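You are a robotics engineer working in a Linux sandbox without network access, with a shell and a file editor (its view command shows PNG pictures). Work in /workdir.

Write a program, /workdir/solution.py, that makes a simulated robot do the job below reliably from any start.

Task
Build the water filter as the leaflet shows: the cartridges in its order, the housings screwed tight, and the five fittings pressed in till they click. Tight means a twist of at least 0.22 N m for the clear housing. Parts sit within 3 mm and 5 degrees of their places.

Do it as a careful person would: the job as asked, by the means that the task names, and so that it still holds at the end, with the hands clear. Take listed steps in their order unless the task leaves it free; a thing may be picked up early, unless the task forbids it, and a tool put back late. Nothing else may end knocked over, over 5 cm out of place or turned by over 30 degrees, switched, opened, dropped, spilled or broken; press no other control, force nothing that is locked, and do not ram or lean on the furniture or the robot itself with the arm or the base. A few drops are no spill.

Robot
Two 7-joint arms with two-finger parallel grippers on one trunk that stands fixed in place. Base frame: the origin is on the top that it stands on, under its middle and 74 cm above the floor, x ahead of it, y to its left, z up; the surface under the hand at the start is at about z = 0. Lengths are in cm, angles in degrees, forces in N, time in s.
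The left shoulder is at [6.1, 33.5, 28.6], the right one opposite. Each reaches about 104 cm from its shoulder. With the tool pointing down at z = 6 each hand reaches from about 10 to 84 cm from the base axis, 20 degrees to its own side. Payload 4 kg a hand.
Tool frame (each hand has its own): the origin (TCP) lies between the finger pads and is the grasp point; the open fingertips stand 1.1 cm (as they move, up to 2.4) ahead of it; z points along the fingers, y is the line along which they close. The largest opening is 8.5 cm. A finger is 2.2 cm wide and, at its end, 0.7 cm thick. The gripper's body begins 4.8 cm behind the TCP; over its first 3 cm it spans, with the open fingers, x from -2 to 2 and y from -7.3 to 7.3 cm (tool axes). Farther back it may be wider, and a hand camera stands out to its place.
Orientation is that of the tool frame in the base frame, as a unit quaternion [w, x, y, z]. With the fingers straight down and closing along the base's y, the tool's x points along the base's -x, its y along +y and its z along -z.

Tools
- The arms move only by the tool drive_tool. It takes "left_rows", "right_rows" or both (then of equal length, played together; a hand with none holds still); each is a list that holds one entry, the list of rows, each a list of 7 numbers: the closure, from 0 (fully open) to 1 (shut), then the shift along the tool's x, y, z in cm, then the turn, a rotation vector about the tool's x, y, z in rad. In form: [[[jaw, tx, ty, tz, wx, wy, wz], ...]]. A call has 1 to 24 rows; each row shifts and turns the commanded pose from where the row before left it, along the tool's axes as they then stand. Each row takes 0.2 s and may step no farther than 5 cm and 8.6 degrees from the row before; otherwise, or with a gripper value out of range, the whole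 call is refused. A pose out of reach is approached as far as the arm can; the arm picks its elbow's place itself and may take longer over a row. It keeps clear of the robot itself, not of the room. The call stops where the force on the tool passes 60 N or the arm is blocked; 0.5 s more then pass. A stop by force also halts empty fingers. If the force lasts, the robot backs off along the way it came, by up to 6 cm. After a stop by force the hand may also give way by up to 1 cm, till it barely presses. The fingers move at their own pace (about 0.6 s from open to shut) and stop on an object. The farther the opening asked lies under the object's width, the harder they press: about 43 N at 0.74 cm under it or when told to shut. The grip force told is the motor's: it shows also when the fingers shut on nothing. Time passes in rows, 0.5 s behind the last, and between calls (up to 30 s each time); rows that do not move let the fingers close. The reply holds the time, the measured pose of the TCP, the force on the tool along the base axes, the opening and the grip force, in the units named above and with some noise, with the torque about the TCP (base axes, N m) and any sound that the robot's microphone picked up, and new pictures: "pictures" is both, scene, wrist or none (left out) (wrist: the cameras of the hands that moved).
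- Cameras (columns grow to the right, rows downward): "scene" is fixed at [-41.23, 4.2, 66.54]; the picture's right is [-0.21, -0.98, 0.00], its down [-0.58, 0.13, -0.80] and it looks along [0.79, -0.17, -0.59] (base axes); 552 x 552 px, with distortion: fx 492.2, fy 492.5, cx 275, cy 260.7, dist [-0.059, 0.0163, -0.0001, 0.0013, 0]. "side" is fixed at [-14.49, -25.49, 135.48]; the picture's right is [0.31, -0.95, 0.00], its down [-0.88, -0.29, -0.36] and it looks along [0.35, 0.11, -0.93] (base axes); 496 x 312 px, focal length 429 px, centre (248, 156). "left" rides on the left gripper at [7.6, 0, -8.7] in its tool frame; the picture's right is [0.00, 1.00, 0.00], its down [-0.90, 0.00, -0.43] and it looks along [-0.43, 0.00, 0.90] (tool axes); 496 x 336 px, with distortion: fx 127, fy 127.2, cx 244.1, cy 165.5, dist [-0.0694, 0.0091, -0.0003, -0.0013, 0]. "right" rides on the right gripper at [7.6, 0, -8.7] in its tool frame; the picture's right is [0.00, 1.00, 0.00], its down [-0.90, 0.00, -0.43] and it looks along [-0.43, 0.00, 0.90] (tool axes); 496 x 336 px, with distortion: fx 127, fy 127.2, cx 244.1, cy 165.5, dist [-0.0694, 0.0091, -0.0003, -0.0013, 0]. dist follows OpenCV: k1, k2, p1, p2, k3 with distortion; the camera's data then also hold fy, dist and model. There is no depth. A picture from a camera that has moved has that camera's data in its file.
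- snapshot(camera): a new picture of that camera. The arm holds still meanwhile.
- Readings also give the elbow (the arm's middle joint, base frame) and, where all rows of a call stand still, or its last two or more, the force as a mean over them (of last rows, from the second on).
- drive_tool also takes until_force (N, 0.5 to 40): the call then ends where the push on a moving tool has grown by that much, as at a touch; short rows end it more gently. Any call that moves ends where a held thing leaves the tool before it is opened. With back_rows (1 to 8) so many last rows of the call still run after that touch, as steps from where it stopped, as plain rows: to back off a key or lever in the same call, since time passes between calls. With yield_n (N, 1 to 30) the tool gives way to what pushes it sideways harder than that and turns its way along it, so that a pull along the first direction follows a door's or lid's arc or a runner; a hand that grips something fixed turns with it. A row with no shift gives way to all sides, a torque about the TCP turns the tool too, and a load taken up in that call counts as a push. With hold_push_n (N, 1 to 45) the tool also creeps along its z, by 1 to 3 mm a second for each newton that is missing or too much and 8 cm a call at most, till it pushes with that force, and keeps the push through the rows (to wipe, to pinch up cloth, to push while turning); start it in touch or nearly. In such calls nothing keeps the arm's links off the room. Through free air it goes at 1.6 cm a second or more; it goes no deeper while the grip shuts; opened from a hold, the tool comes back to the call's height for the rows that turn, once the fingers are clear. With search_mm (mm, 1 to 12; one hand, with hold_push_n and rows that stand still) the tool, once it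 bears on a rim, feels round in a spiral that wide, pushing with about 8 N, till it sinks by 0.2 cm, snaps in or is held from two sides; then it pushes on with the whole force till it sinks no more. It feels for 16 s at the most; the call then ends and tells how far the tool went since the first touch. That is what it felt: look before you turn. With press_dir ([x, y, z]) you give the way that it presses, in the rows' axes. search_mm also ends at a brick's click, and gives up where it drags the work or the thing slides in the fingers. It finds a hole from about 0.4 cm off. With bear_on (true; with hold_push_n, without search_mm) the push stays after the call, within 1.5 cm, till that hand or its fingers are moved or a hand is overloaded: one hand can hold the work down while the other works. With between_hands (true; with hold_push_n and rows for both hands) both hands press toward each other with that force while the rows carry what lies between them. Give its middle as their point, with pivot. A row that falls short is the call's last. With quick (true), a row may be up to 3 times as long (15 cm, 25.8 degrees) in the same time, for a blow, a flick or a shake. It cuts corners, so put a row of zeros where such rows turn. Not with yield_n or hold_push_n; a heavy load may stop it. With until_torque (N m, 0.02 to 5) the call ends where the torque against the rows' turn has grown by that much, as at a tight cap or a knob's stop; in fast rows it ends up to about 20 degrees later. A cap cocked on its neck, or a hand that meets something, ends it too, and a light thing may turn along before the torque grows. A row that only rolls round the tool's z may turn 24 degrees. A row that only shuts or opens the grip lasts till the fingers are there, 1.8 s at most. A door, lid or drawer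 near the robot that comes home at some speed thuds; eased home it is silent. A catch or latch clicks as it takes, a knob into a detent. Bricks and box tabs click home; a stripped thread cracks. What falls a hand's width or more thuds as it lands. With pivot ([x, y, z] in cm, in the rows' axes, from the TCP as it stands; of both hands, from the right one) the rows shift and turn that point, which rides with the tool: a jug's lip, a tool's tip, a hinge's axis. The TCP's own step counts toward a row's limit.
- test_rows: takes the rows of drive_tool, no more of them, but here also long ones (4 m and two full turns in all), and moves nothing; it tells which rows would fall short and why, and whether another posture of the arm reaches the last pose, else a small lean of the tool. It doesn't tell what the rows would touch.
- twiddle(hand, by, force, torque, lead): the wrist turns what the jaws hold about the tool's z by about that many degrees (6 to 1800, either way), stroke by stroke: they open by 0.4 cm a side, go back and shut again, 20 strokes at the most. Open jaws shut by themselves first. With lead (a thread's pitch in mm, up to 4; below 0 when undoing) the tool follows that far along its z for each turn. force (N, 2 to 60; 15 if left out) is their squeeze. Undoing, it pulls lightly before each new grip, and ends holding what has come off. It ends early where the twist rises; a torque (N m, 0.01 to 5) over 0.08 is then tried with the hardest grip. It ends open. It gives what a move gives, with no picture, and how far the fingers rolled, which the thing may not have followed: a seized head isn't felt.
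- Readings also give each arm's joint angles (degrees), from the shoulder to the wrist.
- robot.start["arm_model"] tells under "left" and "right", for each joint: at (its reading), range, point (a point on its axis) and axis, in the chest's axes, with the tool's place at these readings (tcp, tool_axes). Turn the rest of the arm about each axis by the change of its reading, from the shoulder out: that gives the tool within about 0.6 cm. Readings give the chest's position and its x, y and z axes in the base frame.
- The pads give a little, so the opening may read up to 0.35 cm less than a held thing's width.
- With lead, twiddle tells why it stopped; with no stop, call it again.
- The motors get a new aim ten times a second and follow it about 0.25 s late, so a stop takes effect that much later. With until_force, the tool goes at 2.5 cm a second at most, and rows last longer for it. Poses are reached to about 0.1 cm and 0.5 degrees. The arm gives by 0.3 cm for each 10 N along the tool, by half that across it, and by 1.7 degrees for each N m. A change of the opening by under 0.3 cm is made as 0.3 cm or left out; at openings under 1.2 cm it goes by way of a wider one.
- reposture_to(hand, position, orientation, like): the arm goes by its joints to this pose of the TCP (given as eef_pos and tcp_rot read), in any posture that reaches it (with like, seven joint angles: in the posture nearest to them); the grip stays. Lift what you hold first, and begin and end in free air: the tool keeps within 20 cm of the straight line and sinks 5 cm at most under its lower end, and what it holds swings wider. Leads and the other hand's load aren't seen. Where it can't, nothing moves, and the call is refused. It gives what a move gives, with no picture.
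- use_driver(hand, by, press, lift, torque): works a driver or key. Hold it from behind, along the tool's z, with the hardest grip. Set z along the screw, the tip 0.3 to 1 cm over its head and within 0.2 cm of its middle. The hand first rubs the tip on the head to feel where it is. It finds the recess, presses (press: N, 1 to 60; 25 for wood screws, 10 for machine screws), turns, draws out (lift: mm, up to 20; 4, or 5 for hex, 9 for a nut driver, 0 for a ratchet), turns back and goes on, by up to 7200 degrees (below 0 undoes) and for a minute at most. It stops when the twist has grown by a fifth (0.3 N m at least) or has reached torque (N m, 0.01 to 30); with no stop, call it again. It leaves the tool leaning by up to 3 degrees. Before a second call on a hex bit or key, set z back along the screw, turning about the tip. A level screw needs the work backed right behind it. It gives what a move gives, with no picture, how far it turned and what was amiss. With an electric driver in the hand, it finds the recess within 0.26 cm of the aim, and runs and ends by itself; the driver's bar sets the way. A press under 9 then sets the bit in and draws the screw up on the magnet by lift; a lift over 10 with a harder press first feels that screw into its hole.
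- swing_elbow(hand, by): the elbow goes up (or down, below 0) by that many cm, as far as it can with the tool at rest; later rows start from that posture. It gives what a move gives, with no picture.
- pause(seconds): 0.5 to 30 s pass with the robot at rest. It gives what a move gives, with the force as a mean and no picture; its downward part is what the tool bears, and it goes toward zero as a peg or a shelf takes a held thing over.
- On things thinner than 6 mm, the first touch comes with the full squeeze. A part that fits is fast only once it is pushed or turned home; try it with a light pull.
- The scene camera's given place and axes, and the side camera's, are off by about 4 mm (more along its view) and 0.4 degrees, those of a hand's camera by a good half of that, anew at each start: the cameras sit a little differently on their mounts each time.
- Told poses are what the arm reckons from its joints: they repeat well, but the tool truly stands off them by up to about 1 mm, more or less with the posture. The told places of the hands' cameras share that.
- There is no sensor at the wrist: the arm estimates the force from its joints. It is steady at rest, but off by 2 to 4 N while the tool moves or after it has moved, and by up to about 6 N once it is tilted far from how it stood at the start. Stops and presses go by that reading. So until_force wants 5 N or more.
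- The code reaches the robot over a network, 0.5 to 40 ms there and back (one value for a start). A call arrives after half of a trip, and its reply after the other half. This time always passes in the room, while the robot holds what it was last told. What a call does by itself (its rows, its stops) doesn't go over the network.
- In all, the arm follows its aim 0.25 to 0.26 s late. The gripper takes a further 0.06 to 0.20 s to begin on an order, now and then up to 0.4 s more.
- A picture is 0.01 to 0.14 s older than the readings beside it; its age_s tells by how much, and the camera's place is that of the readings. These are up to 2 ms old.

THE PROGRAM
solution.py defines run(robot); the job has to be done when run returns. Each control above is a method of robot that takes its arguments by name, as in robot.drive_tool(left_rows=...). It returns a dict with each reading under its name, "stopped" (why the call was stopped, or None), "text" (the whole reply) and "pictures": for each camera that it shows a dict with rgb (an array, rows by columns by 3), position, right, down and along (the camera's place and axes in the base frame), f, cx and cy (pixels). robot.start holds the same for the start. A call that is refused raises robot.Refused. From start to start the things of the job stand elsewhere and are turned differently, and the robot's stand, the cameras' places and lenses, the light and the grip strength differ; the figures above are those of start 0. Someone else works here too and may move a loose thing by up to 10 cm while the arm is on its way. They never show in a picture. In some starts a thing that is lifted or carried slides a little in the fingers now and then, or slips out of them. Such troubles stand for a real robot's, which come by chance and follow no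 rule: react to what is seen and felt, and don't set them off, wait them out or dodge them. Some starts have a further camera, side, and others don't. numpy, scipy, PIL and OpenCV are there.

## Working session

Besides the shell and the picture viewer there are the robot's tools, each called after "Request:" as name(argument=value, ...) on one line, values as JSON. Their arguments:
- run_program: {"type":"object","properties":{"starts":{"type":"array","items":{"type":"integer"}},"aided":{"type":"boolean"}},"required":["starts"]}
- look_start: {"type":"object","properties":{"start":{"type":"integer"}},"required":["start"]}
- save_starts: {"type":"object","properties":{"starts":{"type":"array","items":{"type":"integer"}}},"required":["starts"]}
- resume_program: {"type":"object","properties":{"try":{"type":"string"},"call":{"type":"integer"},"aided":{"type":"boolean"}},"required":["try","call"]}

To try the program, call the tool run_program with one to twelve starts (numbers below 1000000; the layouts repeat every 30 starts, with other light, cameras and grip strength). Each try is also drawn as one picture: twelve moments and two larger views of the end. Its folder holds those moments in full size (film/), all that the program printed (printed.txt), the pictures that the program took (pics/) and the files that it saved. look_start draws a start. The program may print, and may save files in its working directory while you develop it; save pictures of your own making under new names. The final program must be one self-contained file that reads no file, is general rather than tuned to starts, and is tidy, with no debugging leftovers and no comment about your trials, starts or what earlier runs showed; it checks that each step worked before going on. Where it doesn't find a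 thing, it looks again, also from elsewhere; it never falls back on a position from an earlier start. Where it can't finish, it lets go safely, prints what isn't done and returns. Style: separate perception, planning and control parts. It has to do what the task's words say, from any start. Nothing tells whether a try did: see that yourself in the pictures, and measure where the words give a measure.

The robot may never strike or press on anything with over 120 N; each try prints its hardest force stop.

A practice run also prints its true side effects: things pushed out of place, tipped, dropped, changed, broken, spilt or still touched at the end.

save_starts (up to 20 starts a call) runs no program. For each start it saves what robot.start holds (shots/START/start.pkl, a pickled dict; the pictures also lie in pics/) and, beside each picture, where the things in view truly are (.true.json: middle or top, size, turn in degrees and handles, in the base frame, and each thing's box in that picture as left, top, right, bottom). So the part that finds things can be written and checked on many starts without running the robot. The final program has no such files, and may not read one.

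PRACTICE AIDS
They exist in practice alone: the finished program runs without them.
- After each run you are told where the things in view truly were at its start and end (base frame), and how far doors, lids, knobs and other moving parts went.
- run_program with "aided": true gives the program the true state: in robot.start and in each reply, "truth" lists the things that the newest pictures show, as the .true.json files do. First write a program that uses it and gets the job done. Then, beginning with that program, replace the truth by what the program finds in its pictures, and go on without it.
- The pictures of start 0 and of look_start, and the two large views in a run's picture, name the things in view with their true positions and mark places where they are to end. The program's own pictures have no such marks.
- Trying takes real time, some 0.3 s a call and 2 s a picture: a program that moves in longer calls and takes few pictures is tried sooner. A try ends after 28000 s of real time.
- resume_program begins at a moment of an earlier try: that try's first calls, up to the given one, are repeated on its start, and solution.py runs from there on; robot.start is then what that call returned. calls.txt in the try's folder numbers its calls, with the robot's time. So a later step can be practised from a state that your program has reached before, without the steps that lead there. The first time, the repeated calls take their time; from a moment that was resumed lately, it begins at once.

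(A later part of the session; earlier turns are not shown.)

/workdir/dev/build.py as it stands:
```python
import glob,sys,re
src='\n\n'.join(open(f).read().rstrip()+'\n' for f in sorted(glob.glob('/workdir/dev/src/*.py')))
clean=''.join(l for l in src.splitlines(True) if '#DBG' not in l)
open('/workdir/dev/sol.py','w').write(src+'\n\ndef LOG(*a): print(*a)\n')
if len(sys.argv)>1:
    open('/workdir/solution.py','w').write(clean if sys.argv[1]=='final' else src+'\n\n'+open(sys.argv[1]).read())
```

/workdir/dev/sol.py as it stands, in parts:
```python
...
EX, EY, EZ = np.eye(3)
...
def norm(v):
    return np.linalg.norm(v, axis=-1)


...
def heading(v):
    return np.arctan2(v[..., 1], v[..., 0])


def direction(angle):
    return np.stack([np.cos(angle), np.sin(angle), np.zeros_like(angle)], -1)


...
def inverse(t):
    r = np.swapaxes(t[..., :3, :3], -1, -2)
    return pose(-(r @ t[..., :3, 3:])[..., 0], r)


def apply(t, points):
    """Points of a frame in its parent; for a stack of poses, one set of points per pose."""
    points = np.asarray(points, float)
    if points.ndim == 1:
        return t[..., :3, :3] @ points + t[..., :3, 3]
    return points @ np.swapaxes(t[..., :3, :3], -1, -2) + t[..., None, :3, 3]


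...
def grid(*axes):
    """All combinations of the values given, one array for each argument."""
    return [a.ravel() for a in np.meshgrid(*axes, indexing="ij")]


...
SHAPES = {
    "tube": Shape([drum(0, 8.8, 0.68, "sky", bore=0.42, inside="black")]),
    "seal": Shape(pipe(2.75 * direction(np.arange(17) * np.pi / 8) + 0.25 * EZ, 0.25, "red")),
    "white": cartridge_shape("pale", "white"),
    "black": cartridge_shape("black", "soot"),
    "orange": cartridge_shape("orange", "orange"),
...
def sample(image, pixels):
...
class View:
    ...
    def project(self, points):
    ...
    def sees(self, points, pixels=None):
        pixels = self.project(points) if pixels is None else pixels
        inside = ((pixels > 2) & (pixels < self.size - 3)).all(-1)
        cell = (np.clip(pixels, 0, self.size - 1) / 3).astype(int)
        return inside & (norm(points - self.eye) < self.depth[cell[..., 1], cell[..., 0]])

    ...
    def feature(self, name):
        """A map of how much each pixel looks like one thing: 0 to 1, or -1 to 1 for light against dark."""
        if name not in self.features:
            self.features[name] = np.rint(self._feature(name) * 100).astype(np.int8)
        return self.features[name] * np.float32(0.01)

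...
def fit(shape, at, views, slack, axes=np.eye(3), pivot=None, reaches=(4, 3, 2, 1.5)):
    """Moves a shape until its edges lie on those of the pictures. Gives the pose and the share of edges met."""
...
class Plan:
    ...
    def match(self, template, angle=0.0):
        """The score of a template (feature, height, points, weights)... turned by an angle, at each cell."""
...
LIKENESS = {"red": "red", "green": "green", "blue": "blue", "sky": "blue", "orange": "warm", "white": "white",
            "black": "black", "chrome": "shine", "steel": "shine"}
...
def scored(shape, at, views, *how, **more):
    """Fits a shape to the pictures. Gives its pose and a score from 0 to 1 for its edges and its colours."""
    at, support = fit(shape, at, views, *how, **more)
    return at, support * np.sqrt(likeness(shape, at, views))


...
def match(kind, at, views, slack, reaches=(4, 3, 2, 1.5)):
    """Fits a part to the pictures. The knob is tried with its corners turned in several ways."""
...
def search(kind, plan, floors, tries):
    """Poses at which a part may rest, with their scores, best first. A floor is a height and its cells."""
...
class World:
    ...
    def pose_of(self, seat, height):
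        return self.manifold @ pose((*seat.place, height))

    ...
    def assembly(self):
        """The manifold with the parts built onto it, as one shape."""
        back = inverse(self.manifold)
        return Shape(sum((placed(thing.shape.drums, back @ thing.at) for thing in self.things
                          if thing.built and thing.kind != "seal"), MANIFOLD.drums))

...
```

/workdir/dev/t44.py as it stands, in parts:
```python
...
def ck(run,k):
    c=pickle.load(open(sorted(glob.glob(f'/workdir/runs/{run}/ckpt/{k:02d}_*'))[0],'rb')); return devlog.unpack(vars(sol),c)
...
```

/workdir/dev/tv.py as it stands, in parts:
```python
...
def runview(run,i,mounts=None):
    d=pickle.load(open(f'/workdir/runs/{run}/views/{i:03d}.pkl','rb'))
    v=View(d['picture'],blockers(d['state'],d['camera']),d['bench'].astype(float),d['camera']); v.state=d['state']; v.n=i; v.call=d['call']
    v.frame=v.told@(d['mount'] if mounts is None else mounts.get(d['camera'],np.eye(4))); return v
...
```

```bash
cd /workdir/dev; cat src/h_pilot.py src/g_rig.py
```

```text
def other(hand):
    return HANDS[1 - HANDS.index(hand)]


class Pilot:
    """Moves the hands through free room and takes pictures."""

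    def __init__(self, rig, world):
        self.rig, self.world = rig, world
        self.held = {hand: None for hand in HANDS}
        self.in_hand = {hand: np.eye(4) for hand in HANDS}
        self.bumps = []

    def solids(self, hand=None):
        """What a hand has to keep clear of, the other arm's column included but not its links."""
        columns = [Balls(self.rig.arms[h].column, 0.5) for h in HANDS if h != hand]
        unknown = [] if self.world.surveyed or hand is None else [Block(np.eye(4), (-200, -200, 0), (200, 200, 11.5))]
        return self.world.solids(without=self.held.values()) + columns + unknown

    def surroundings(self, hand):
        body = self.rig.body(other(hand))
        links = len(Arm.LINKS)
        return self.solids(hand) + [Balls(body[1:links], 1.5), Balls(body[links:], 1.5)]

    def moving_body(self, hand, opening=None):
        """The hand and its load, in the tool's frame, with what the fingers sweep on their way to an opening."""
        narrow, wide = sorted((self.rig.opening(hand), opening or self.rig.opening(hand)))
        passed = np.linspace(narrow, wide, int((wide - narrow + 1.2) / 2), endpoint=False)
        body = np.concatenate([*map(finger_balls, passed), hand_balls(wide)])
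        if self.held[hand] is None:
            return body
        skin = apply(self.in_hand[hand], self.held[hand].shape.hull[::2])
        return np.concatenate([body, np.c_[skin, np.zeros(len(skin))]])

    def plan(self, hand, goals, costs, tails=None, opening=None):
        rig = self.rig
        return find_path(rig.arms[hand], self.surroundings(hand), rig.joints(hand), rig.tool(hand),
                         self.moving_body(hand, opening), goals, costs, tails)

    def follow(self, hand, path, opening=None):
        """Plays a path, in shorter stretches near the walls. Leaves off where the elbow goes another way."""
        arm, poses = self.rig.arms[hand], path.poses
        while len(poses) > 1:
            joints = [self.rig.joints(hand)]
            for target in poses[1:]:
                joints.append(arm.follow(joints[-1], target)[0])
            joints = np.array(joints)
            if poses is not path.poses and (arm.spare(joints).min() < DEG or
                                            link_gap(arm, self.surroundings(hand), joints).min() < 0):
                return
            room = gaps(self.world.walls(), arm.link_balls(joints), 40.0, bench=False).min(1)
            rows = max(3, np.argmin(np.r_[room > 1.5 * np.arange(len(room)) - 3, False]) - 1)
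            reply = self.rig.drive(hand, poses[:rows + 1], opening)
            self.dbg = getattr(self, "dbg", []) + [(hand, poses[:rows + 1], joints[:rows + 1], self.rig.joints(hand), self.rig.joints(other(hand)))]  #DBG
            if reply["stopped"]:
                self.bumps.append(self.rig.tool(hand)[:3, 3])
                raise Trouble(f"the {hand} arm was stopped on its way: {reply['stopped']}")
            poses = poses[rows:]

    def go(self, hand, goals, costs, tails=None, opening=None):
        """Takes the hand to the best of the goals and tells which that is."""
        rig, arm = self.rig, self.rig.arms[hand]

        def onward(q, tool):
            return find_path(arm, self.solids(hand), q, tool, self.moving_body(hand, opening), goals, costs, tails)

        wanted = arm.link_balls(arm.solve(goals[:3], np.zeros(len(goals[:3]))))[:, 2:]
        self.make_room(other(hand), np.concatenate([*wanted, *moved(goals[:3], PALM)]), 5.0)
        if abs(arm.swivel(rig.joints(hand))) > 25 * DEG:
            self.raise_elbow(hand)
        remedies = [self.clear_way, self.raise_elbow, self.clear_way, self.detour, self.clear_way, self.reposture,
                    self.detour, self.clear_way, self.reposture, self.clear_way]
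        untried, fussy = iter(remedies), True
        for _ in range(len(remedies) + 3):
            path = self.plan(hand, goals, costs, tails, opening)
            if path is not None and fussy and turned_over(path.joints[-1]) > 0.5:
                fussy = False
                self.reposture(hand, goals[path.goal], onward)
            elif path is not None:
                self.follow(hand, path, opening)
                if rig.miss(hand, goals[path.goal]) < 0.8:
                    return path.goal
            elif not any(remedy(hand, goals[0], onward) for remedy in untried):
                break
        arm.dead_ends.append(arm.wrist(goals))
        raise NoWay(f"the {hand} hand finds no way")

    def clear_way(self, hand, goal, onward):
        """Moves the other arm away from the path that this one would take if it were alone."""
        path = onward(self.rig.joints(hand), self.rig.tool(hand))
        if path is None:
            return False
        swept = self.rig.arms[hand].body(path.joints[::2], FULL_OPENING)
        return self.make_room(other(hand), np.concatenate(swept[:, np.r_[2:len(Arm.LINKS), -18:0]]), 6.0)

    def make_room(self, hand, wanted, enough):
        """Moves an idle arm away from the balls that the other one is going to fill. Tells whether it did."""
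        arm, reach = self.rig.arms[hand], 18.0
        claim = [Balls(wanted)]
        now = gaps(claim, self.rig.body(hand)[2:], reach, bench=False).min()
        if now > enough:
            return False
        tools = resting_poses(arm)
        bodies = arm.body(arm.solve(tools, np.zeros(len(tools))), FULL_OPENING)[:, 2:]
        room = gaps(claim, bodies, reach, bench=False).min(1)
        costs = 0.8 * (reach - room) + 6 * np.maximum(enough + 2 - room, 0)
        return self.go_best(hand, tools, np.where(room > now + 1, costs, np.inf))

    def go_best(self, hand, tools, costs):
        """Goes to a good one of these poses, if there is a plain path. Tells whether it did."""
        order, costs = pick_goals(self.rig.arms[hand], self.surroundings(hand), self.rig.tool(hand),
                                  self.moving_body(hand), tools, costs, len(tools))
        for first in range(0, len(order), 20):
            path = self.plan(hand, tools[order[first:first + 20]], costs[first:first + 20])
            if path is not None:
                self.follow(hand, path)
                return True
        return False

    def way_points(self, hand, goal):
        """Free poses from which a goal might be reached, high ones near it first."""
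        arm = self.rig.arms[hand]
        height, inward, yaw = grid((17, 26), (0, 9, 18), np.arange(4) * np.pi / 2)
        homeward = unit((arm.shoulder - goal[:3, 3]) * [1, 1, 0])
        near = goal[:3, 3] * [1, 1, 0] + np.outer(height, EZ) + np.outer(inward, homeward)
        tools = np.concatenate([pose(near, tool_rotation(yaw + yaw_and_tilt(goal)[0])), resting_poses(arm)])
        order, _ = pick_goals(arm, self.solids(hand), goal, self.moving_body(hand), tools, np.zeros(len(tools)), 60)
        return tools[order]

    def detour(self, hand, goal, onward):
        """Goes to a pose from which there is a path to the goal, or else just backs away."""
        rig, arm = self.rig, self.rig.arms[hand]
        for tool in self.way_points(hand, goal)[::4]:
            path = find_path(arm, self.solids(hand), rig.joints(hand), rig.tool(hand), self.moving_body(hand),
                             tool[None], np.zeros(1))
            if path is not None and onward(path.joints[-1], tool) is not None:
                self.clear_way(hand, tool, lambda *_: path)
                if self.go_best(hand, tool[None], np.zeros(1)):
                    return True
        tools = resting_poses(arm)
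        return self.go_best(hand, tools, np.where(norm((tools - rig.tool(hand))[:, :3, 3]) > 10, 0, np.inf))

    def raise_elbow(self, hand, *_):
        arm, q = self.rig.arms[hand], self.rig.joints(hand)
        swept = arm.solve(np.tile(self.rig.tool(hand), (8, 1, 1)), np.linspace(arm.swivel(q), 0, 8))
        room = link_gap(arm, self.surroundings(hand), swept)
        rise = np.diff(arm.link_balls(swept[[0, -1]])[:, 5, 2])[0]
        worthwhile = rise > 1.0 and room.min() > min(1.0, room[0] - 0.1)
        if worthwhile:
            self.rig.call("swing_elbow", hand=hand, by=float(rise))
        return worthwhile

    def reposture(self, hand, goal, onward):
        """Unwinds the arm's joints in free air, into a posture from which there is a plain path to the goal."""
        rig, arm = self.rig, self.rig.arms[hand]
        tools = np.repeat(self.way_points(hand, goal), 3, 0)
        fresh = arm.solve(tools, np.resize([0, -25 * DEG, 25 * DEG], len(tools)))
        costs = np.abs(fresh - rig.joints(hand)).max(1) + strain(arm, fresh) + 0.02 * np.arange(len(tools))
        solids, body, tries = self.surroundings(hand), self.moving_body(hand), 0
        for i in np.argsort(costs):
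            swept = np.linspace(rig.joints(hand), fresh[i], 40)
            room = np.minimum(link_gap(arm, solids, swept), gaps(solids, moved(arm.forward(swept), body)).min(1))
            if (room > np.minimum(2.5, room[0] - 0.1 + 0.3 * np.arange(len(room)))).all() and tries < 15:
                tries += 1
                path = onward(arm.follow(fresh[i], tools[i])[0], tools[i])
                if path is not None and turned_over(path.joints[-1]) < 0.5:
                    return rig.turn_joints(hand, fresh[i])
        return False

    def look(self, target, distance, hands=HANDS, earlier=(), yaw=None, opening=None):
        """Brings a hand's camera to a point and takes a picture."""
        tools, costs = looking_poses(self.solids(), target, distance, earlier, yaw)
        offers = []
        for hand in hands:
            order, each = pick_goals(self.rig.arms[hand], self.solids(hand), self.rig.tool(hand),
                                     self.moving_body(hand, opening), tools, costs)
            if len(order):
                trip = 0.03 * norm(self.rig.tool(hand)[:3, 3] - target)
                offers.append((each.min() + trip, hand, tools[order], each))
        if not offers:
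            raise NoWay("no camera can be brought there")
        _, hand, goals, each = min(offers, key=lambda offer: offer[0])
        self.go(hand, goals, each, opening=opening)
        return self.view(hand)

    def view(self, hand):
        thing = self.held[hand]
        load = None if thing is None else moved(self.held_pose(hand), BULKS[thing.kind].balls())
        return self.rig.view(hand, load=load)

    def held_pose(self, hand):
        return self.rig.tool(hand) @ self.in_hand[hand]
# ======================================================================================
# Control: the robot
# ======================================================================================

class Trouble(Exception):
    """A step that didn't go as planned."""


class NoWay(Trouble):
    """There is no free path or no room for a hand."""


class Rig:
    """The robot's controls, in terms of poses, and its newest readings."""

    def __init__(self, robot):
        self.robot, self.state = robot, dict(robot.start)
        self.arms = {h: Arm(robot.start["arm_model"][h], np.array(robot.start["chest position"])) for h in HANDS}
        self.asked = {h: FULL_OPENING for h in HANDS}
        self.mounts = {h: np.eye(4) for h in HANDS}
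        self.clicks = 0
        self.bench = np.c_[box_points((0, -50), (56, 50), 2.0), np.zeros(28 * 50)]

    def call(self, control, **arguments):
        try:
            reply = getattr(self.robot, control)(**arguments)
        except self.robot.Refused as refusal:
            raise Trouble(f"{control} was refused: {refusal}")
        self.state.update(reply)
        self.clicks += any(line.startswith("heard") and ("snap" in line or "click" in line)
                           for line in reply.get("text", "").splitlines())
        return reply

    def tool(self, hand):
        w, *xyz = self.state[f"{hand}_tcp_rot"]
        return pose(self.state[f"{hand}_eef_pos"], Rotation.from_quat([*xyz, w]).as_matrix())

    def joints(self, hand):
        return np.radians(self.state[f"{hand}_joint angles"])

    def opening(self, hand):
        return min(self.state[f"{hand}_gripper_width"], FULL_OPENING)

    def force(self, hand):
        return np.array(self.state[f"{hand}_force"])

    def twist(self, hand):
        return self.state[f"{hand}_wrist_torque"][2]

    def body(self, hand):
        return np.concatenate([self.arms[hand].link_balls(self.joints(hand)),
                               moved(self.tool(hand), hand_balls(self.opening(hand)))])

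    def view(self, camera, picture=None, load=None):
        picture = picture or self.call("snapshot", camera=camera)["pictures"][camera]
        blockers = [MAST_FOOT, MAST_POLE]
        for hand in HANDS:
            body = self.body(hand)
            blockers += [self.arms[hand].column, body[:-len(CAMERA_BODY)] if hand == camera else body]
        if load is not None:
            eye = np.r_[picture["position"], 0]
            blockers.append(eye + (load - eye) * (1 + 1.5 * load[:, 3] / norm((load - eye)[:, :3]))[:, None])
        view = View(picture, np.concatenate(blockers), self.bench, camera)
        view.frame = view.told @ self.mounts.get(camera, np.eye(4))
        return view

    def drive(self, hand, poses, opening=None, **options):
        """Plays a chain of poses that begins at the tool's, one row for each step. Gives the last reply."""
        if opening is not None:
            self.asked[hand] = float(np.clip(opening, 0, FULL_OPENING))
        steps = inverse(poses[:-1]) @ poses[1:]
        rows = np.c_[np.full(len(steps), 1 - self.asked[hand] / FULL_OPENING), steps[:, :3, 3],
                     to_rotvec(steps[:, :3, :3])]
        for part in np.array_split(rows, -(-len(rows) // 24)):
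            reply = self.call("drive_tool", **{f"{hand}_rows": [part.tolist()]}, **options)
            if reply["stopped"]:
                break
        return reply

    def turn_joints(self, hand, goal):
        """Takes an arm to a posture in short moves of its joints. Tells whether it moved at all."""
        start = self.joints(hand)
        for i, q in enumerate(np.linspace(start, goal, 2 + int(np.abs(goal - start).max() / (45 * DEG)))[1:]):
            tool = self.arms[hand].forward(q)
            x, y, z, w = Rotation.from_matrix(tool[:3, :3]).as_quat()
            try:
                self.call("reposture_to", hand=hand, position=tool[:3, 3].tolist(), orientation=[w, x, y, z],
                          like=np.degrees(q).tolist())
            except Trouble:
                LOG("    reposture refused", np.degrees(q))  #DBG
                return i > 0
        return True

    def line(self, hand, goal, opening=None, step=ROW_STEP, **options):
        return self.drive(hand, resample([self.tool(hand), goal], step), opening, **options)

    def stand(self, hand, rows=1, opening=None, **options):
        return self.drive(hand, np.tile(np.eye(4), (rows + 1, 1, 1)), opening, **options)

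    def grip(self, hand, opening):
        self.stand(hand, opening=opening)
        return self.opening(hand)

    def shift(self, hand, by, **options):
        return self.line(hand, shifted(self.tool(hand), by), **options)

    def tip_height(self, hand):
        fingers = moved(self.tool(hand), finger_balls(self.opening(hand)))
        return (fingers[:, 2] - fingers[:, 3]).min()

    def miss(self, hand, goal):
        """How far the tool stands from a pose; a degree counts as a fifth of a cm."""
        return rows_needed(np.array([self.tool(hand), goal]), 1.0, 5 * DEG)[0]
```

```bash
cd /workdir/dev; sed -n 1,167p src/b_models.py; sed -n 184,250p src/b_models.py
```

```text
# ======================================================================================
# Models of the things
# ======================================================================================

# Looks: hue (colour minus its mean, over its brightness) and the range of brightness, the bench being 1.
LOOKS = {
    "none": ((0, 0, 0), 0.45, 1.3),
    "red": ((0.9, -0.45, -0.45), 0.3, 2.5),
    "green": ((-0.25, 0.45, -0.2), 0.3, 2.5),
    "blue": ((-0.45, -0.08, 0.53), 0.3, 2.5),
    "sky": ((-0.4, 0.02, 0.38), 0.3, 2.5),
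    "orange": ((0.55, 0.02, -0.57), 0.3, 2.5),
    "wood": ((0.38, 0.0, -0.38), 0.3, 2.5),
    "white": ((0, 0, 0), 1.35, 3.0),
    "pale": ((0, 0, 0), 0.6, 3.0),
    "grey": ((0, 0, 0), 0.95, 1.7),
    "dim": ((0, 0, 0), 0.3, 0.95),
    "soot": ((0, 0, 0), 0.3, 0.85),
    "black": ((0, 0, 0), 0.0, 0.55),
    "chrome": ((0, 0, 0), 0.0, 3.0),
    "steel": ((0, 0, 0), 0.9, 3.0),
}
LOOK = {name: i for i, name in enumerate(LOOKS)}
HUE = np.array([look[0] for look in LOOKS.values()], float)
BRIGHTNESS = np.array([look[1:] for look in LOOKS.values()])


@dataclass
class Drum:
    """A cylinder from a to b, perhaps bored, with the looks of its side, its ends and its bore."""
    a: np.ndarray
    b: np.ndarray
    radius: float
    side: str
    ends: str = None
    bore: float = 0.0
    inside: str = None


def drum(z0, z1, radius, *looks, at=(0, 0), **more):
    return Drum(np.r_[at, z0], np.r_[at, z1], radius, *looks, **more)


def pipe(points, radius, look):
    points = np.asarray(points, float)
    slack = 0.04 * unit(points[1:] - points[:-1])
    return [Drum(a - s, b + s, radius, look) for a, b, s in zip(points[:-1], points[1:], slack)]


def placed(drums, at):
    return [replace(d, a=apply(at, d.a), b=apply(at, d.b)) for d in drums]


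class Shape:
    """A body made of drums. It tells what a ray sees and where its edges lie."""

    def __init__(self, drums):
        self.drums = drums
        self.a = np.array([d.a for d in drums], float)
        span = np.array([d.b for d in drums]) - self.a
        self.length, self.axis = norm(span), unit(span)
        self.radius = np.array([d.radius for d in drums])
        self.bore = np.array([d.bore for d in drums])
        self.looks = np.array([[LOOK[n or d.side] for n in (d.side, d.inside, d.ends, d.ends)] for d in drums])
        across = unit(np.cross(self.axis, np.where(np.abs(self.axis[:, 1:2]) < 0.9, EY, EZ)))
        self.frames = np.stack([across, np.cross(self.axis, across), self.axis], -1)
        self.hull = np.concatenate([self._rim(i, z, self.radius[i], 16)[0]
                                    for i in range(len(drums)) for z in (0, self.length[i])])
        self.middle = (self.hull.min(0) + self.hull.max(0)) / 2

    def _rim(self, i, z, radius, count):
        angle = (np.arange(count) + 0.5) * 2 * np.pi / count
        axes = self.frames[i].T
        return self.a[i] + (radius * direction(angle) + z * EZ) @ axes, direction(angle + np.pi / 2) @ axes

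    def balls(self):
        """Balls along the drums' axes that roughly fill the shape: rows of x, y, z and radius."""
        counts = np.maximum(np.round(self.length / self.radius), 1).astype(int)
        return np.array([[*(d.a + (k + 0.5) / n * (d.b - d.a)), d.radius]
                         for d, n in zip(self.drums, counts) for k in range(n)])

    def girth(self, z):
        """The radius round the shape's own z axis at these heights."""
        central = (norm(self.a[:, :2]) < 0.01) & (self.axis[:, 2] > 0.99)
        along = z[..., None] - self.a[:, 2]
        return (self.radius * (central & (along > 0) & (along < self.length))).max(-1)

    def cast(self, eye, rays):
        """The look and the distance of the first surface that each ray meets."""
        o = np.einsum("mi,mij->mj", eye - self.a, self.frames)
        d = np.einsum("ni,mij->nmj", rays, self.frames)
        a, b = dot(d[..., :2], d[..., :2]) + 1e-12, dot(d[..., :2], o[:, :2])
        hits = []
        for radius, sign in ((self.radius - 0.01, -1), (self.bore + 0.01, 1)):
            root = b * b - a * (dot(o[:, :2], o[:, :2]) - radius ** 2)
            t = (-b + sign * np.sqrt(np.abs(root))) / a
            z = o[:, 2] + t * d[..., 2]
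            hits.append(np.where((root > 0) & (radius > 0.02) & (z > 0) & (z < self.length), t, np.inf))
        for z in (0.0, self.length):
            t = (z - o[:, 2]) / np.where(np.abs(d[..., 2]) < 1e-9, 1e-9, d[..., 2])
            r = norm(o[:, :2] + t[..., None] * d[..., :2])
            hits.append(np.where((r >= self.bore) & (r < self.radius), t, np.inf))
        hits = np.stack(hits, -1).reshape(len(rays), self.looks.size)
        hits[hits < 0] = np.inf
        first = hits.argmin(1)
        distance = hits[np.arange(len(rays)), first]
        return np.where(np.isfinite(distance), self.looks.ravel()[first], 0), distance

    def edges(self, eye, spacing):
        """Points on the edges seen from the eye, their normals, and the looks behind and ahead of them."""
        pieces = []
        for i, length in enumerate(self.length):
            if length > 0.1 or self.bore[i] == 0:
                for z, radius in zip(*grid((0, length) if length > 0.1 else (length,),
                                           sorted({self.radius[i], self.bore[i]} - {0}))):
                    pieces.append(self._rim(i, z, radius, max(10, int(2 * np.pi * radius / spacing))))
            local = (eye - self.a[i]) @ self.frames[i]
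            if norm(local[:2]) > self.radius[i] and length > 0.3:
                count = max(1, int(length / spacing))
                half = np.arccos(self.radius[i] / norm(local[:2]))
                angle, z = grid(heading(local) + np.array([-half, half]), (np.arange(count) + 0.5) / count)
                points = self.radius[i] * direction(angle) + np.outer(z * length, EZ)
                pieces.append((self.a[i] + points @ self.frames[i].T, np.tile(self.axis[i], (len(z), 1))))
        points, tangents = (np.concatenate(p) for p in zip(*pieces))
        seen = self.cast(eye, unit(points - eye))[1] > norm(points - eye) - 0.12
        points, normals = points[seen], unit(np.cross(tangents, points - eye)[seen])
        behind, ahead = (self.cast(eye, unit(points + side * 0.13 * normals - eye))[0] for side in (-1, 1))
        keep = behind != ahead
        return points[keep], normals[keep], behind[keep], ahead[keep]


def cartridge_shape(side, ends):
    return Shape([drum(0, 7.2, 1.92, side, ends, bore=0.78, inside="black" if ends == "soot" else "dim")])


def tap_shape():
    bend = [(2.2 - 2.2 * np.cos(a), 0, 11.5 + 1.5 * np.sin(a)) for a in np.linspace(0, np.pi, 5)]
    return Shape([drum(0, 1.2, 0.48, "chrome"), drum(1.2, 3.6, 1.1, "chrome")]
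                 + pipe([(0, 0, 3.6)] + bend + [(4.4, 0, 10.4)], 0.35, "steel"))


SHAPES = {
    "tube": Shape([drum(0, 8.8, 0.68, "sky", bore=0.42, inside="black")]),
    "seal": Shape(pipe(2.75 * direction(np.arange(17) * np.pi / 8) + 0.25 * EZ, 0.25, "red")),
    "white": cartridge_shape("pale", "white"),
    "black": cartridge_shape("black", "soot"),
    "orange": cartridge_shape("orange", "orange"),
    "collar": Shape([drum(0, 1.2, 1.52, "dim", "grey", bore=0.74, inside="black")]),
    "housing": Shape([drum(0, 1.2, 2.83, "blue", bore=2.72), drum(9.0, 9.4, 2.83, "blue"),
                      drum(9.4, 11.0, 1.7, "blue")]),
    "plug": Shape([drum(0, 1.2, 0.48, "red"), drum(1.2, 2.6, 0.92, "red")]),
    "gauge": Shape([drum(0, 1.2, 0.5, "orange"), drum(1.2, 1.9, 0.85, "orange"), drum(1.9, 3.55, 1.8, "black"),
                    drum(3.55, 3.6, 1.6, "white")]),
    "connector": Shape([drum(0, 1.2, 0.48, "blue"), drum(1.2, 2.8, 1.08, "blue"), drum(2.8, 4.75, 0.7, "blue")]),
    "knob": Shape([drum(0, 1.2, 0.5, "green"), drum(1.2, 2.0, 0.8, "green"), drum(2.0, 3.0, 1.55, "green")]),
    "tap": tap_shape(),
}

KNOB_WITH_CORNERS = Shape(SHAPES["knob"].drums[:2] + [drum(2.0, 3.0, 1.28, "green")] + [
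    drum(2.0, 3.0, 0.55, "green", at=1.02 * direction(angle * DEG)[:2]) for angle in range(18, 360, 72)])
COLLAR_ON_EDGE = Shape([replace(SHAPES["collar"].drums[0], side="grey", ends="dim")])
DIAL, SPOUT = Shape([drum(3.4, 3.55, 1.8, "black"), SHAPES["gauge"].drums[-1]]), Shape(SHAPES["tap"].drums[3:])
BULKS = {**SHAPES, "housing": Shape([drum(0, 9.4, 2.83, "blue"), drum(9.4, 11.0, 1.7, "blue")])}
KIT = {"housing": 3, "tube": 3, "seal": 3, "orange": 1, "black": 1, "white": 1, "gauge": 1, "knob": 1, "plug": 1,
       "connector": 1, "tap": 1, "collar": 3}

# The ways in which each part can rest, as its tilt and its roll about its own axis in degrees.
    return pose((-middle[0], -middle[1], -(shape.hull @ rotation[2]).min() + 0.02 * (rest[0] % 180 > 0)), rotation)


# The manifold's frame: its middle socket, x toward the tap's end, y toward the leaflet.
PLATE_TOP, PORT_TOP, SOCKET_TOP, PIN_TOP = 2.8, 4.2, 4.4, 4.8
SOCKETS = [(-8.8, 0.0), (0.0, 0.0), (8.8, 0.0)]
PORTS = {"gauge": (-15.8, 1.9), "connector": (-15.8, -3.5), "plug": (4.4, -5.4),
         "tap": (15.8, 1.8), "knob": (15.8, -3.8)}
PORT_LOOKS = {"gauge": "black", "connector": "blue", "plug": "red", "tap": "none", "knob": "green"}
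PLATE_LOW, PLATE_HIGH = np.array([-19.0, -7.0, 0.0]), np.array([19.0, 4.6, PLATE_TOP])
CARTRIDGE_TOP, TUBE_TOP, LID_TOP = 10.0, 11.6, 9.4


def port_drums(name, at=(0, 0)):
    return [drum(PLATE_TOP, PORT_TOP, 1.0, PORT_LOOKS[name], at=at, bore=0.52, inside="black")]


def socket_drums(at=(0, 0)):
    return [drum(PLATE_TOP, SOCKET_TOP, 2.4, "none", at=at, bore=2.11, inside="soot"),
            drum(PLATE_TOP, PLATE_TOP + 0.01, 2.11, "soot", at=at),
            drum(PLATE_TOP, PIN_TOP, 0.36, "soot", "white", at=at)]


MANIFOLD = Shape(sum([port_drums(*port) for port in PORTS.items()] + [socket_drums(at) for at in SOCKETS], []))
SOCKET = Shape(socket_drums())
TUBE_END = Shape([drum(CARTRIDGE_TOP, TUBE_TOP, 0.68, "sky", bore=0.42, inside="black")])
SEATED = {"seal": Shape(SHAPES["seal"].drums + [drum(0, SOCKET_TOP - PLATE_TOP, 2.4, "none")]),
          "tube": Shape(SHAPES["tube"].drums + [drum(0, SOCKET_TOP - PLATE_TOP, 2.4, "none", bore=2.11)]),
          **{name: Shape(SHAPES[name].drums + [drum(0, PORT_TOP - 3.0, 1.0, "none", bore=0.52)]) for name in PORTS}}


@dataclass
class Fitting:
    """How a part goes in: the mouth that it has to meet, and some heights.

    Its foot meets the mouth at entry, may be dropped from drop, is let go at release and ends at home.
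    The fingertips stay above fingers.
    """
    mouth: Shape
    entry: float
    drop: float
    release: float
    home: float
    fingers: float


FITS = {
    "seal": Fitting(SOCKET, PIN_TOP, 5.3, SOCKET_TOP + 0.2, PLATE_TOP, SOCKET_TOP + 0.15),
    "tube": Fitting(SOCKET, PIN_TOP, 4.0, PLATE_TOP, PLATE_TOP, PIN_TOP),
    "collar": Fitting(TUBE_END, TUBE_TOP, 11.0, CARTRIDGE_TOP, CARTRIDGE_TOP, CARTRIDGE_TOP + 0.15),
    "housing": Fitting(None, TUBE_TOP, 4.9, 4.1, 3.3, 12.9),
    **{name: Fitting(TUBE_END, TUBE_TOP, 5.5, PLATE_TOP, PLATE_TOP, PIN_TOP + 0.5) for name in CARTRIDGES},
    **{name: Fitting(Shape(port_drums(name)), PORT_TOP, 3.85, 3.55, 3.0, PORT_TOP + 0.1) for name in PORTS},
}

# Parts that aren't round, with the number of equal ways in which they can face.
FACES = {"gauge": 1, "knob": 5, "tap": 1}
# The gauge's needle at rest, the angle between the ticks of its scale, and angles all round.
NEEDLE, TICK, AROUND = -135 * DEG, 27 * DEG, np.arange(120) * 3 * DEG

# The bench in the manifold's frame. The leaflet's frame lies at the middle of its lower edge.
BENCH_LOW, BENCH_HIGH = np.array([-59.0, -36.0]), np.array([59.0, 45.0])
WALL_BACK, WALL_RIGHT = 45.0, 63.5
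RACKS = {"seal": np.array([24.6, 6.2, 1.6]), "spare": np.array([26.0, 5.6, 2.2]), "tube": np.array([15.0, 4.4, 1.2])}
PEGS = Shape([drum(1.2, 3.6, 0.35, "wood", at=(x, 0)) for x in (-5.2, 0, 5.2)])
LEAFLET_WIDTH, LEAFLET_HEIGHT = 42.0, 29.7
LEAFLET_USUAL, LEAFLET_LEAN = pose((-2.5, 25.5, 0)), pose(rotation=about(EX, -30 * DEG))
```

```bash
cd /workdir/dev; grep -n "^def \|^class " src/d_perception.py; sed -n '/^def likeness/,/^def leaning/p' src/d_perception.py; cat t44.py | head -40; grep -n "column" src/c_robot.py
```

```text
5:def ramp(x, low, high):
9:def sample(image, pixels):
18:class View:
117:def measure_edges(shape, at, view, reach):
148:def motion_rows(points, gradients, frame):
154:def nudge(frame, step):
158:def robust_step(rows, offsets, weights, slack, spent, reach):
168:def fit(shape, at, views, slack, axes=np.eye(3), pivot=None, reaches=(4, 3, 2, 1.5)):
185:def calibrate(shape, at, views, mounts):
210:class Plan:
275:def patch(feature, z, points, weight):
280:def box_points(low, high, step):
284:def frame_points(low, high, width, step):
289:def find_manifold(views):
311:def part_template(kind, rest, floor):
339:def best_views(views, point, count):
349:def likeness(shape, at, views):
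367:def scored(shape, at, views, *how, **more):
373:def best_of(finds):
377:def match(kind, at, views, slack, reaches=(4, 3, 2, 1.5)):
388:def settle(kind, at, views):
393:def leaning(kind, at, views):
399:def propped(at, views):
411:def tumble(kind, at, views, spread=1.0):
424:def search(kind, plan, floors, tries):
445:def spokes(image, view, at, z, radii, angles):
451:def dial_turn(at, view):
461:def corner_turn(at, view):
469:def facing(kind, at, views):
486:def find_racks(plan, allowed, known):
512:def find_leaflet(views, usual):
538:def read_cartridges(view, leaflet):
def likeness(shape, at, views):
    """The share of the shape's picture that has the colours it should have."""
    values = []
    inner = np.concatenate([shape.a + share * shape.length[:, None] * shape.axis for share in (0.2, 0.5, 0.8)])
    rims = shape.hull.reshape(len(shape.a), 2, 16, 3)
    middles = rims.mean(2, keepdims=True)
    rims = 0.3 * middles + 0.6 * rims + 0.1 * middles[:, ::-1]
    points = apply(at, np.concatenate([inner, rims.reshape(-1, 3)[::2]]))
    for view in views:
        seen = points[view.sees(points)]
        eye = apply(inverse(at), view.eye)
        looks = shape.cast(eye, unit(apply(inverse(at), seen) - eye))[0]
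        for name, look in LOOK.items():
            if look and (looks == look).any():
                values.append(sample(view.feature(LIKENESS.get(name, "plain")), view.project(seen[looks == look])))
    return float(np.concatenate(values).mean()) if values else 0.0


def scored(shape, at, views, *how, **more):
    """Fits a shape to the pictures. Gives its pose and a score from 0 to 1 for its edges and its colours."""
    at, support = fit(shape, at, views, *how, **more)
    return at, support * np.sqrt(likeness(shape, at, views))


def best_of(finds):
    return max(finds, key=lambda find: find[1])


def match(kind, at, views, slack, reaches=(4, 3, 2, 1.5)):
    """Fits a part to the pictures. The knob is tried with its corners turned in several ways."""
    if kind != "knob":
        on_edge = kind == "collar" and abs(at[2, 2]) < 0.6
        return scored(COLLAR_ON_EDGE if on_edge else SHAPES[kind], at, views, slack, reaches=reaches)
    spins = spun(np.arange(4) * 18 * DEG)
    slack = np.maximum(slack, [0, 0, 0.15 * (abs(at[2, 2]) < 0.99), 0, 0, 0.1])
    finds = (scored(KNOB_WITH_CORNERS, at @ spin, views, slack, reaches=reaches) for spin in spins)
    return best_of((found @ inverse(spin), score) for (found, score), spin in zip(finds, spins))


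def settle(kind, at, views):
    """Fits a part that rests on a level top."""
    return match(kind, at, views, [1, 1, 0, 0, 0, 0.3 * (abs(at[2, 2]) < 0.99)])


def leaning(kind, at, views):
from tv import *
import devlog,sys
def ck(run,k):
    c=pickle.load(open(sorted(glob.glob(f'/workdir/runs/{run}/ckpt/{k:02d}_*'))[0],'rb')); return devlog.unpack(vars(sol),c)
if __name__=='__main__':
    # run ckpt kind views...
    run=sys.argv[1]; w,seats=ck(run,int(sys.argv[2])); t=[t for t in w.things if t.kind==sys.argv[3]][0]
    print(np.degrees(w.spin_of(t)))
    sheet('a',[label(crop(runview(run,int(i)),t.shape,t.at,330,1.4),i) for i in sys.argv[4:]],4)
77:        self.column = balls(self.points[:1, 0], self.points[:1, 1], np.arange(1, 30, 3.5), 5.2)
```

```bash
cd /workdir/dev; cat tv.py | head -40; python3 build.py; cat > t75.py <<'E'
from t44 import *
from sol import *
import re
def bare(at,views):
    vals=[]
    for v in views:
        eye=apply(inverse(at),v.eye); a,z=grid(heading(eye)+np.linspace(-0.7,0.7,5),np.linspace(10.2,10.9,4))
        p=apply(at,0.68*direction(a)+np.outer(z,EZ)); p=p[v.sees(p)]
        if len(p): vals.append((round(float(sample(v.feature(LIKENESS['sky']),v.project(p)).mean()),2), int(np.degrees(np.arctan2(norm(eye[:2]),eye[2]-10.5)))))
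    return vals
for s in range(30,42):
    run=f'035_start{s}'; L=open(f'/workdir/runs/{run}/log.txt').read().splitlines()
    seat=None; vs=[]
    for i,l in enumerate(L):
        m=re.match(r'SEAT (\d+)',l)
        if m: seat=int(m[1])
        m=re.search(r'view (\d+) (left|right)',l)
        if m: vs.append(int(m[1]))
        if 'lined up' in l and seat in (9,10,11,12,13,14):
            w,seats=ck(run,seat); views=[runview(run,k) for k in vs[-3:-1]]
            w.manifold=fit(w.assembly(),w.manifold,views,[0.5,0.5,0,0,0,0.02],reaches=(7,5,3,1.5))[0]
            home=w.pose_of(seats[seat],10.0)
            at,sc=scored(SHAPES['collar'],home,views,[0.3,0.3,0,0,0,0])
            print(s,seat,seats[6+seat%3].kind,'COLLAR' if seat>11 else 'none  ',round(sc,2),bare(w.pose_of(seats[seat],0),views))
E
python3 t75.py | sort -k4,4 -k3,3 | column -t
```

```text
import pickle,numpy as np,cv2,time,json,glob
import sol
from sol import *
np.set_printoptions(precision=2,suppress=True,linewidth=200)
def load(s): return pickle.load(open(f'/workdir/shots/{s}/start.pkl','rb'))
D0=load(0)
ARMS={h:Arm(D0['arm_model'][h],np.array(D0['chest position'])) for h in HANDS}
BENCH0=np.c_[box_points((0,-50),(56,50),2.),np.zeros(28*50)]
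def toolpose(d,h):
    q=d[h+'_tcp_rot']; return pose(d[h+'_eef_pos'],Rotation.from_quat([*q[1:],q[0]]).as_matrix())
def blockers(d,cam):
    out=[MAST_FOOT,MAST_POLE]
    for h in HANDS:
        q=np.radians(d[h+'_joint angles']); w=min(8.5,d[h+'_gripper_width'])
        hb=hand_balls(w) if h!=cam else np.concatenate([finger_balls(w),PALM])
        out+=[ARMS[h].column,ARMS[h].link_balls(q),moved(toolpose(d,h),hb)]
    return np.concatenate(out)
def startviews(s):
    d=load(s); return {c:View(p,blockers(d,c),BENCH0,c) for c,p in d['pictures'].items()}
def capview(n,cam):
    d=pickle.load(open(f'/workdir/cap/{n}.pkl','rb')); return View(d,blockers(d,cam),BENCH0,cam)
def show(v,k=1,gain=120):
    return np.ascontiguousarray(cv2.resize(np.clip(v.colour*gain,0,255).astype(np.uint8),None,fx=k,fy=k,interpolation=cv2.INTER_CUBIC))
def masked(v,k=1):
    im=show(v,k); m=cv2.resize((v.depth<900).astype(np.uint8),None,fx=3*k,fy=3*k,interpolation=cv2.INTER_NEAREST)[:im.shape[0],:im.shape[1]]>0
    im[m]=im[m]*0.6+np.array([0,90,0]); return im
def draw(im,v,shape,at,k=1,col=(255,255,0),o=(0,0)):
    p=apply(at,shape.edges(apply(inverse(at),v.eye),0.25)[0])
    for q in (v.project(p[v.sees(p)])-o+.5)*k-.5: cv2.circle(im,(int(round(q[0])),int(round(q[1]))),0 if k<4 else 1,col,-1)
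    return im
def crop(v,shape,at,size=400,pad=1.3,extra=()):
    px=v.project(apply(at,shape.hull)); c=(px.max(0)+px.min(0))/2; r=min(np.ptp(px,axis=0).max()/2*pad+3,200); k=size/(2*r); o=c-r
    im=cv2.warpAffine(np.clip(v.colour*120,0,255).astype(np.uint8),np.array([[k,0,(-o[0]+.5)*k-.5],[0,k,(-o[1]+.5)*k-.5]]),(size,size),flags=cv2.INTER_CUBIC)
    for a,col in extra: draw(im,v,shape,a,k,col,o)
    return draw(im,v,shape,at,k,o=o)
def save(n,im): cv2.imwrite(f'/workdir/v/{n}.png',im[:,:,::-1])
def sheet(n,ims,cols):
    H=max(i.shape[0] for i in ims); W=max(i.shape[1] for i in ims)
    ims=[np.pad(i,((0,H-i.shape[0]),(0,W-i.shape[1]),(0,0))) for i in ims]
    ims=ims+[ims[0]*0]*(-len(ims)%cols)bash: column: command not found
```

```bash
cd /workdir/dev; python3 t75.py | sort -k4,4 -k3,3 | cut -d' ' -f1-20
```

```text
30 14 black COLLAR 0.32 [(0.0, 24), (0.0, 36)]
31 13 black COLLAR 0.37 [(0.0, 23), (0.0, 22)]
32 13 black COLLAR 0.32 [(0.0, 22), (0.0, 22)]
33 13 black COLLAR 0.43 [(0.0, 23), (0.0, 23)]
34 13 black COLLAR 0.34 [(0.0, 36), (0.01, 29)]
35 13 black COLLAR 0.38 [(0.03, 23), (0.0, 28)]
36 13 black COLLAR 0.38 [(0.0, 22), (0.0, 23)]
37 13 black COLLAR 0.35 [(0.0, 24), (0.0, 20)]
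38 13 black COLLAR 0.36 [(0.0, 24), (0.01, 22)]
39 13 black COLLAR 0.35 [(0.01, 24), (0.03, 19)]
40 13 black COLLAR 0.41 [(0.03, 22), (0.0, 23)]
41 13 black COLLAR 0.32 [(0.0, 37), (0.0, 24)]
30 13 orange COLLAR 0.31 [(0.0, 22), (0.06, 20)]
31 14 orange COLLAR 0.43 [(0.0, 23), (0.0, 23)]
32 14 orange COLLAR 0.39 [(0.01, 23), (0.0, 29)]
33 14 orange COLLAR 0.36 [(0.0, 36), (0.0, 37)]
34 14 orange COLLAR 0.33 [(0.0, 22), (0.04, 19)]
35 14 orange COLLAR 0.42 [(0.0, 37), (0.0, 37)]
36 14 orange COLLAR 0.33 [(0.0, 23), (0.02, 19)]
37 14 orange COLLAR 0.37 [(0.0, 23), (0.02, 20)]
38 14 orange COLLAR 0.37 [(0.0, 37), (0.01, 29)]
39 14 orange COLLAR 0.35 [(0.0, 36), (0.03, 20)]
40 14 orange COLLAR 0.48 [(0.0, 23), (0.03, 22)]
41 14 orange COLLAR 0.41 [(0.0, 25), (0.0, 27)]
30 12 white COLLAR 0.13 [(0.11, 23), (0.0, 29)]
30 12 white COLLAR 0.3 [(0.0, 29), (0.01, 23)]
31 12 white COLLAR 0.42 [(0.0, 29), (0.0, 23)]
32 12 white COLLAR 0.35 [(0.0, 22), (0.0, 29)]
33 12 white COLLAR 0.37 [(0.0, 23), (0.03, 22)]
34 12 white COLLAR 0.18 [(0.01, 22), (0.08, 20)]
35 12 white COLLAR 0.37 [(0.0, 30), (0.0, 23)]
36 12 white COLLAR 0.29 [(0.03, 23), (0.0, 23)]
37 12 white COLLAR 0.33 [(0.01, 23), (0.0, 23)]
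38 12 white COLLAR 0.36 [(0.0, 37), (0.01, 23)]
39 12 white COLLAR 0.3 [(0.0, 37), (0.0, 29)]
40 12 white COLLAR 0.44 [(0.0, 35), (0.01, 28)]
41 12 white COLLAR 0.44 [(0.0, 36), (0.0, 28)]
30 11 black none   0.1 [(0.89, 24), (0.83, 29)]
31 10 black none   0.11 [(0.96, 23), (0.98, 23)]
32 10 black none   0.11 [(0.91, 22), (0.99, 19)]
33 10 black none   0.09 [(0.59, 24), (1.0, 22)]
34 10 black none   0.14 [(0.55, 22), (0.95, 23)]
35 10 black none   0.14 [(0.87, 23), (0.98, 23)]
36 10 black none   0.1 [(0.9, 9), (1.0, 36)]
37 10 black none   0.1 [(0.96, 24), (0.75, 22)]
38 10 black none   0.12 [(0.93, 23), (0.66, 37)]
38 10 black none   0.13 [(0.96, 24), (1.0, 36)]
39 10 black none   0.17 [(1.0, 22), (0.98, 24)]
40 10 black none   0.21 [(0.63, 23), (0.75, 21)]
41 10 black none   0.16 [(0.92, 23), (0.77, 23)]
30 10 orange none   0.09 [(0.24, 24), (0.33, 22)]
31 11 orange none   0.06 [(0.03, 22), (0.22, 23)]
32 11 orange none   0.13 [(0.01, 10), (0.17, 38)]
33 11 orange none   0.06 [(0.0, 23), (0.22, 23)]
34 11 orange none   0.05 [(0.4, 24), (0.04, 23)]
35 11 orange none   0.04 [(0.0, 23), (0.13, 22)]
36 11 orange none   0.07 [(0.26, 23), (0.5, 28)]
37 11 orange none   0.06 [(0.02, 24), (0.01, 22)]
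38 11 orange none   0.09 [(0.06, 23), (0.13, 23)]
39 11 orange none   0.07 [(0.21, 23), (0.17, 23)]
40 11 orange none   0.03 [(0.0, 22), (0.09, 22)]
41 11 orange none   0.06 [(0.06, 23), (0.13, 23)]
30 9 white none   0.11 [(0.52, 22), (0.49, 23)]
30 9 white none   0.16 [(0.68, 22), (0.78, 22)]
31 9 white none   0.13 [(0.19, 23), (0.57, 24)]
32 9 white none   0.12 [(0.5, 23), (0.1, 23)]
33 9 white none   0.18 [(0.0, 22), (0.15, 23)]
34 9 white none   0.14 [(0.21, 10), (0.0, 31)]
35 9 white none   0.09 [(0.4, 23), (0.58, 23)]
36 9 white none   0.11 [(0.09, 23), (0.55, 22)]
37 9 white none   0.13 [(0.39, 23), (0.1, 23)]
38 9 white none   0.13 [(0.01, 22), (0.4, 24)]
39 9 white none   0.1 [(0.91, 22), (0.08, 13)]
39 9 white none   0.13 [(0.85, 23), (0.7, 37)]
39 9 white none   0.14 [(0.84, 28), (0.96, 37)]
39 9 white none   0.15 [(0.4, 23), (0.07, 13)]
40 9 white none   0.12 [(0.12, 23), (0.42, 28)]
41 9 white none   0.09 [(0.26, 22), (0.42, 22)]
```

```bash
cd /workdir/runs; for r in 029_start* 035_start*; do grep -h "inspect collar\|confirm\|SEAT" $r/log.txt | awk -v r=$r '/SEAT/{s=$2; if(l!="" && n>1)print r,l; l="";n=0} s>=9&&s<=11&&/inspect/{l=l" "$4; n++} s>=9&&s<=11&&/confirm/{l=l" ["$0"]"}'; done; grep -n "LIKENESS =" -A3 /workdir/dev/src/*.py
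```

```text
029_start25  0.12 0.28
029_start28  0.07 0.31
029_start43  0.14 0.29
029_start47  0.20 0.34
029_start49  0.18 0.32
035_start30  0.08 0.26
035_start31  0.18 0.34
035_start32  0.12 0.29
035_start33  0.17 0.36
035_start34  0.21 0.30
035_start35  0.10 0.26
035_start36  0.18 0.32
035_start38  0.19 0.35
035_start40  0.21 0.33
035_start41  0.15 0.32
/workdir/dev/src/d_perception.py:306:LIKENESS = {"red": "red", "green": "green", "blue": "blue", "sky": "blue", "orange": "warm", "white": "white",
/workdir/dev/src/d_perception.py-307-            "black": "black", "chrome": "shine", "steel": "shine"}
/workdir/dev/src/d_perception.py-308-
/workdir/dev/src/d_perception.py-309-
```

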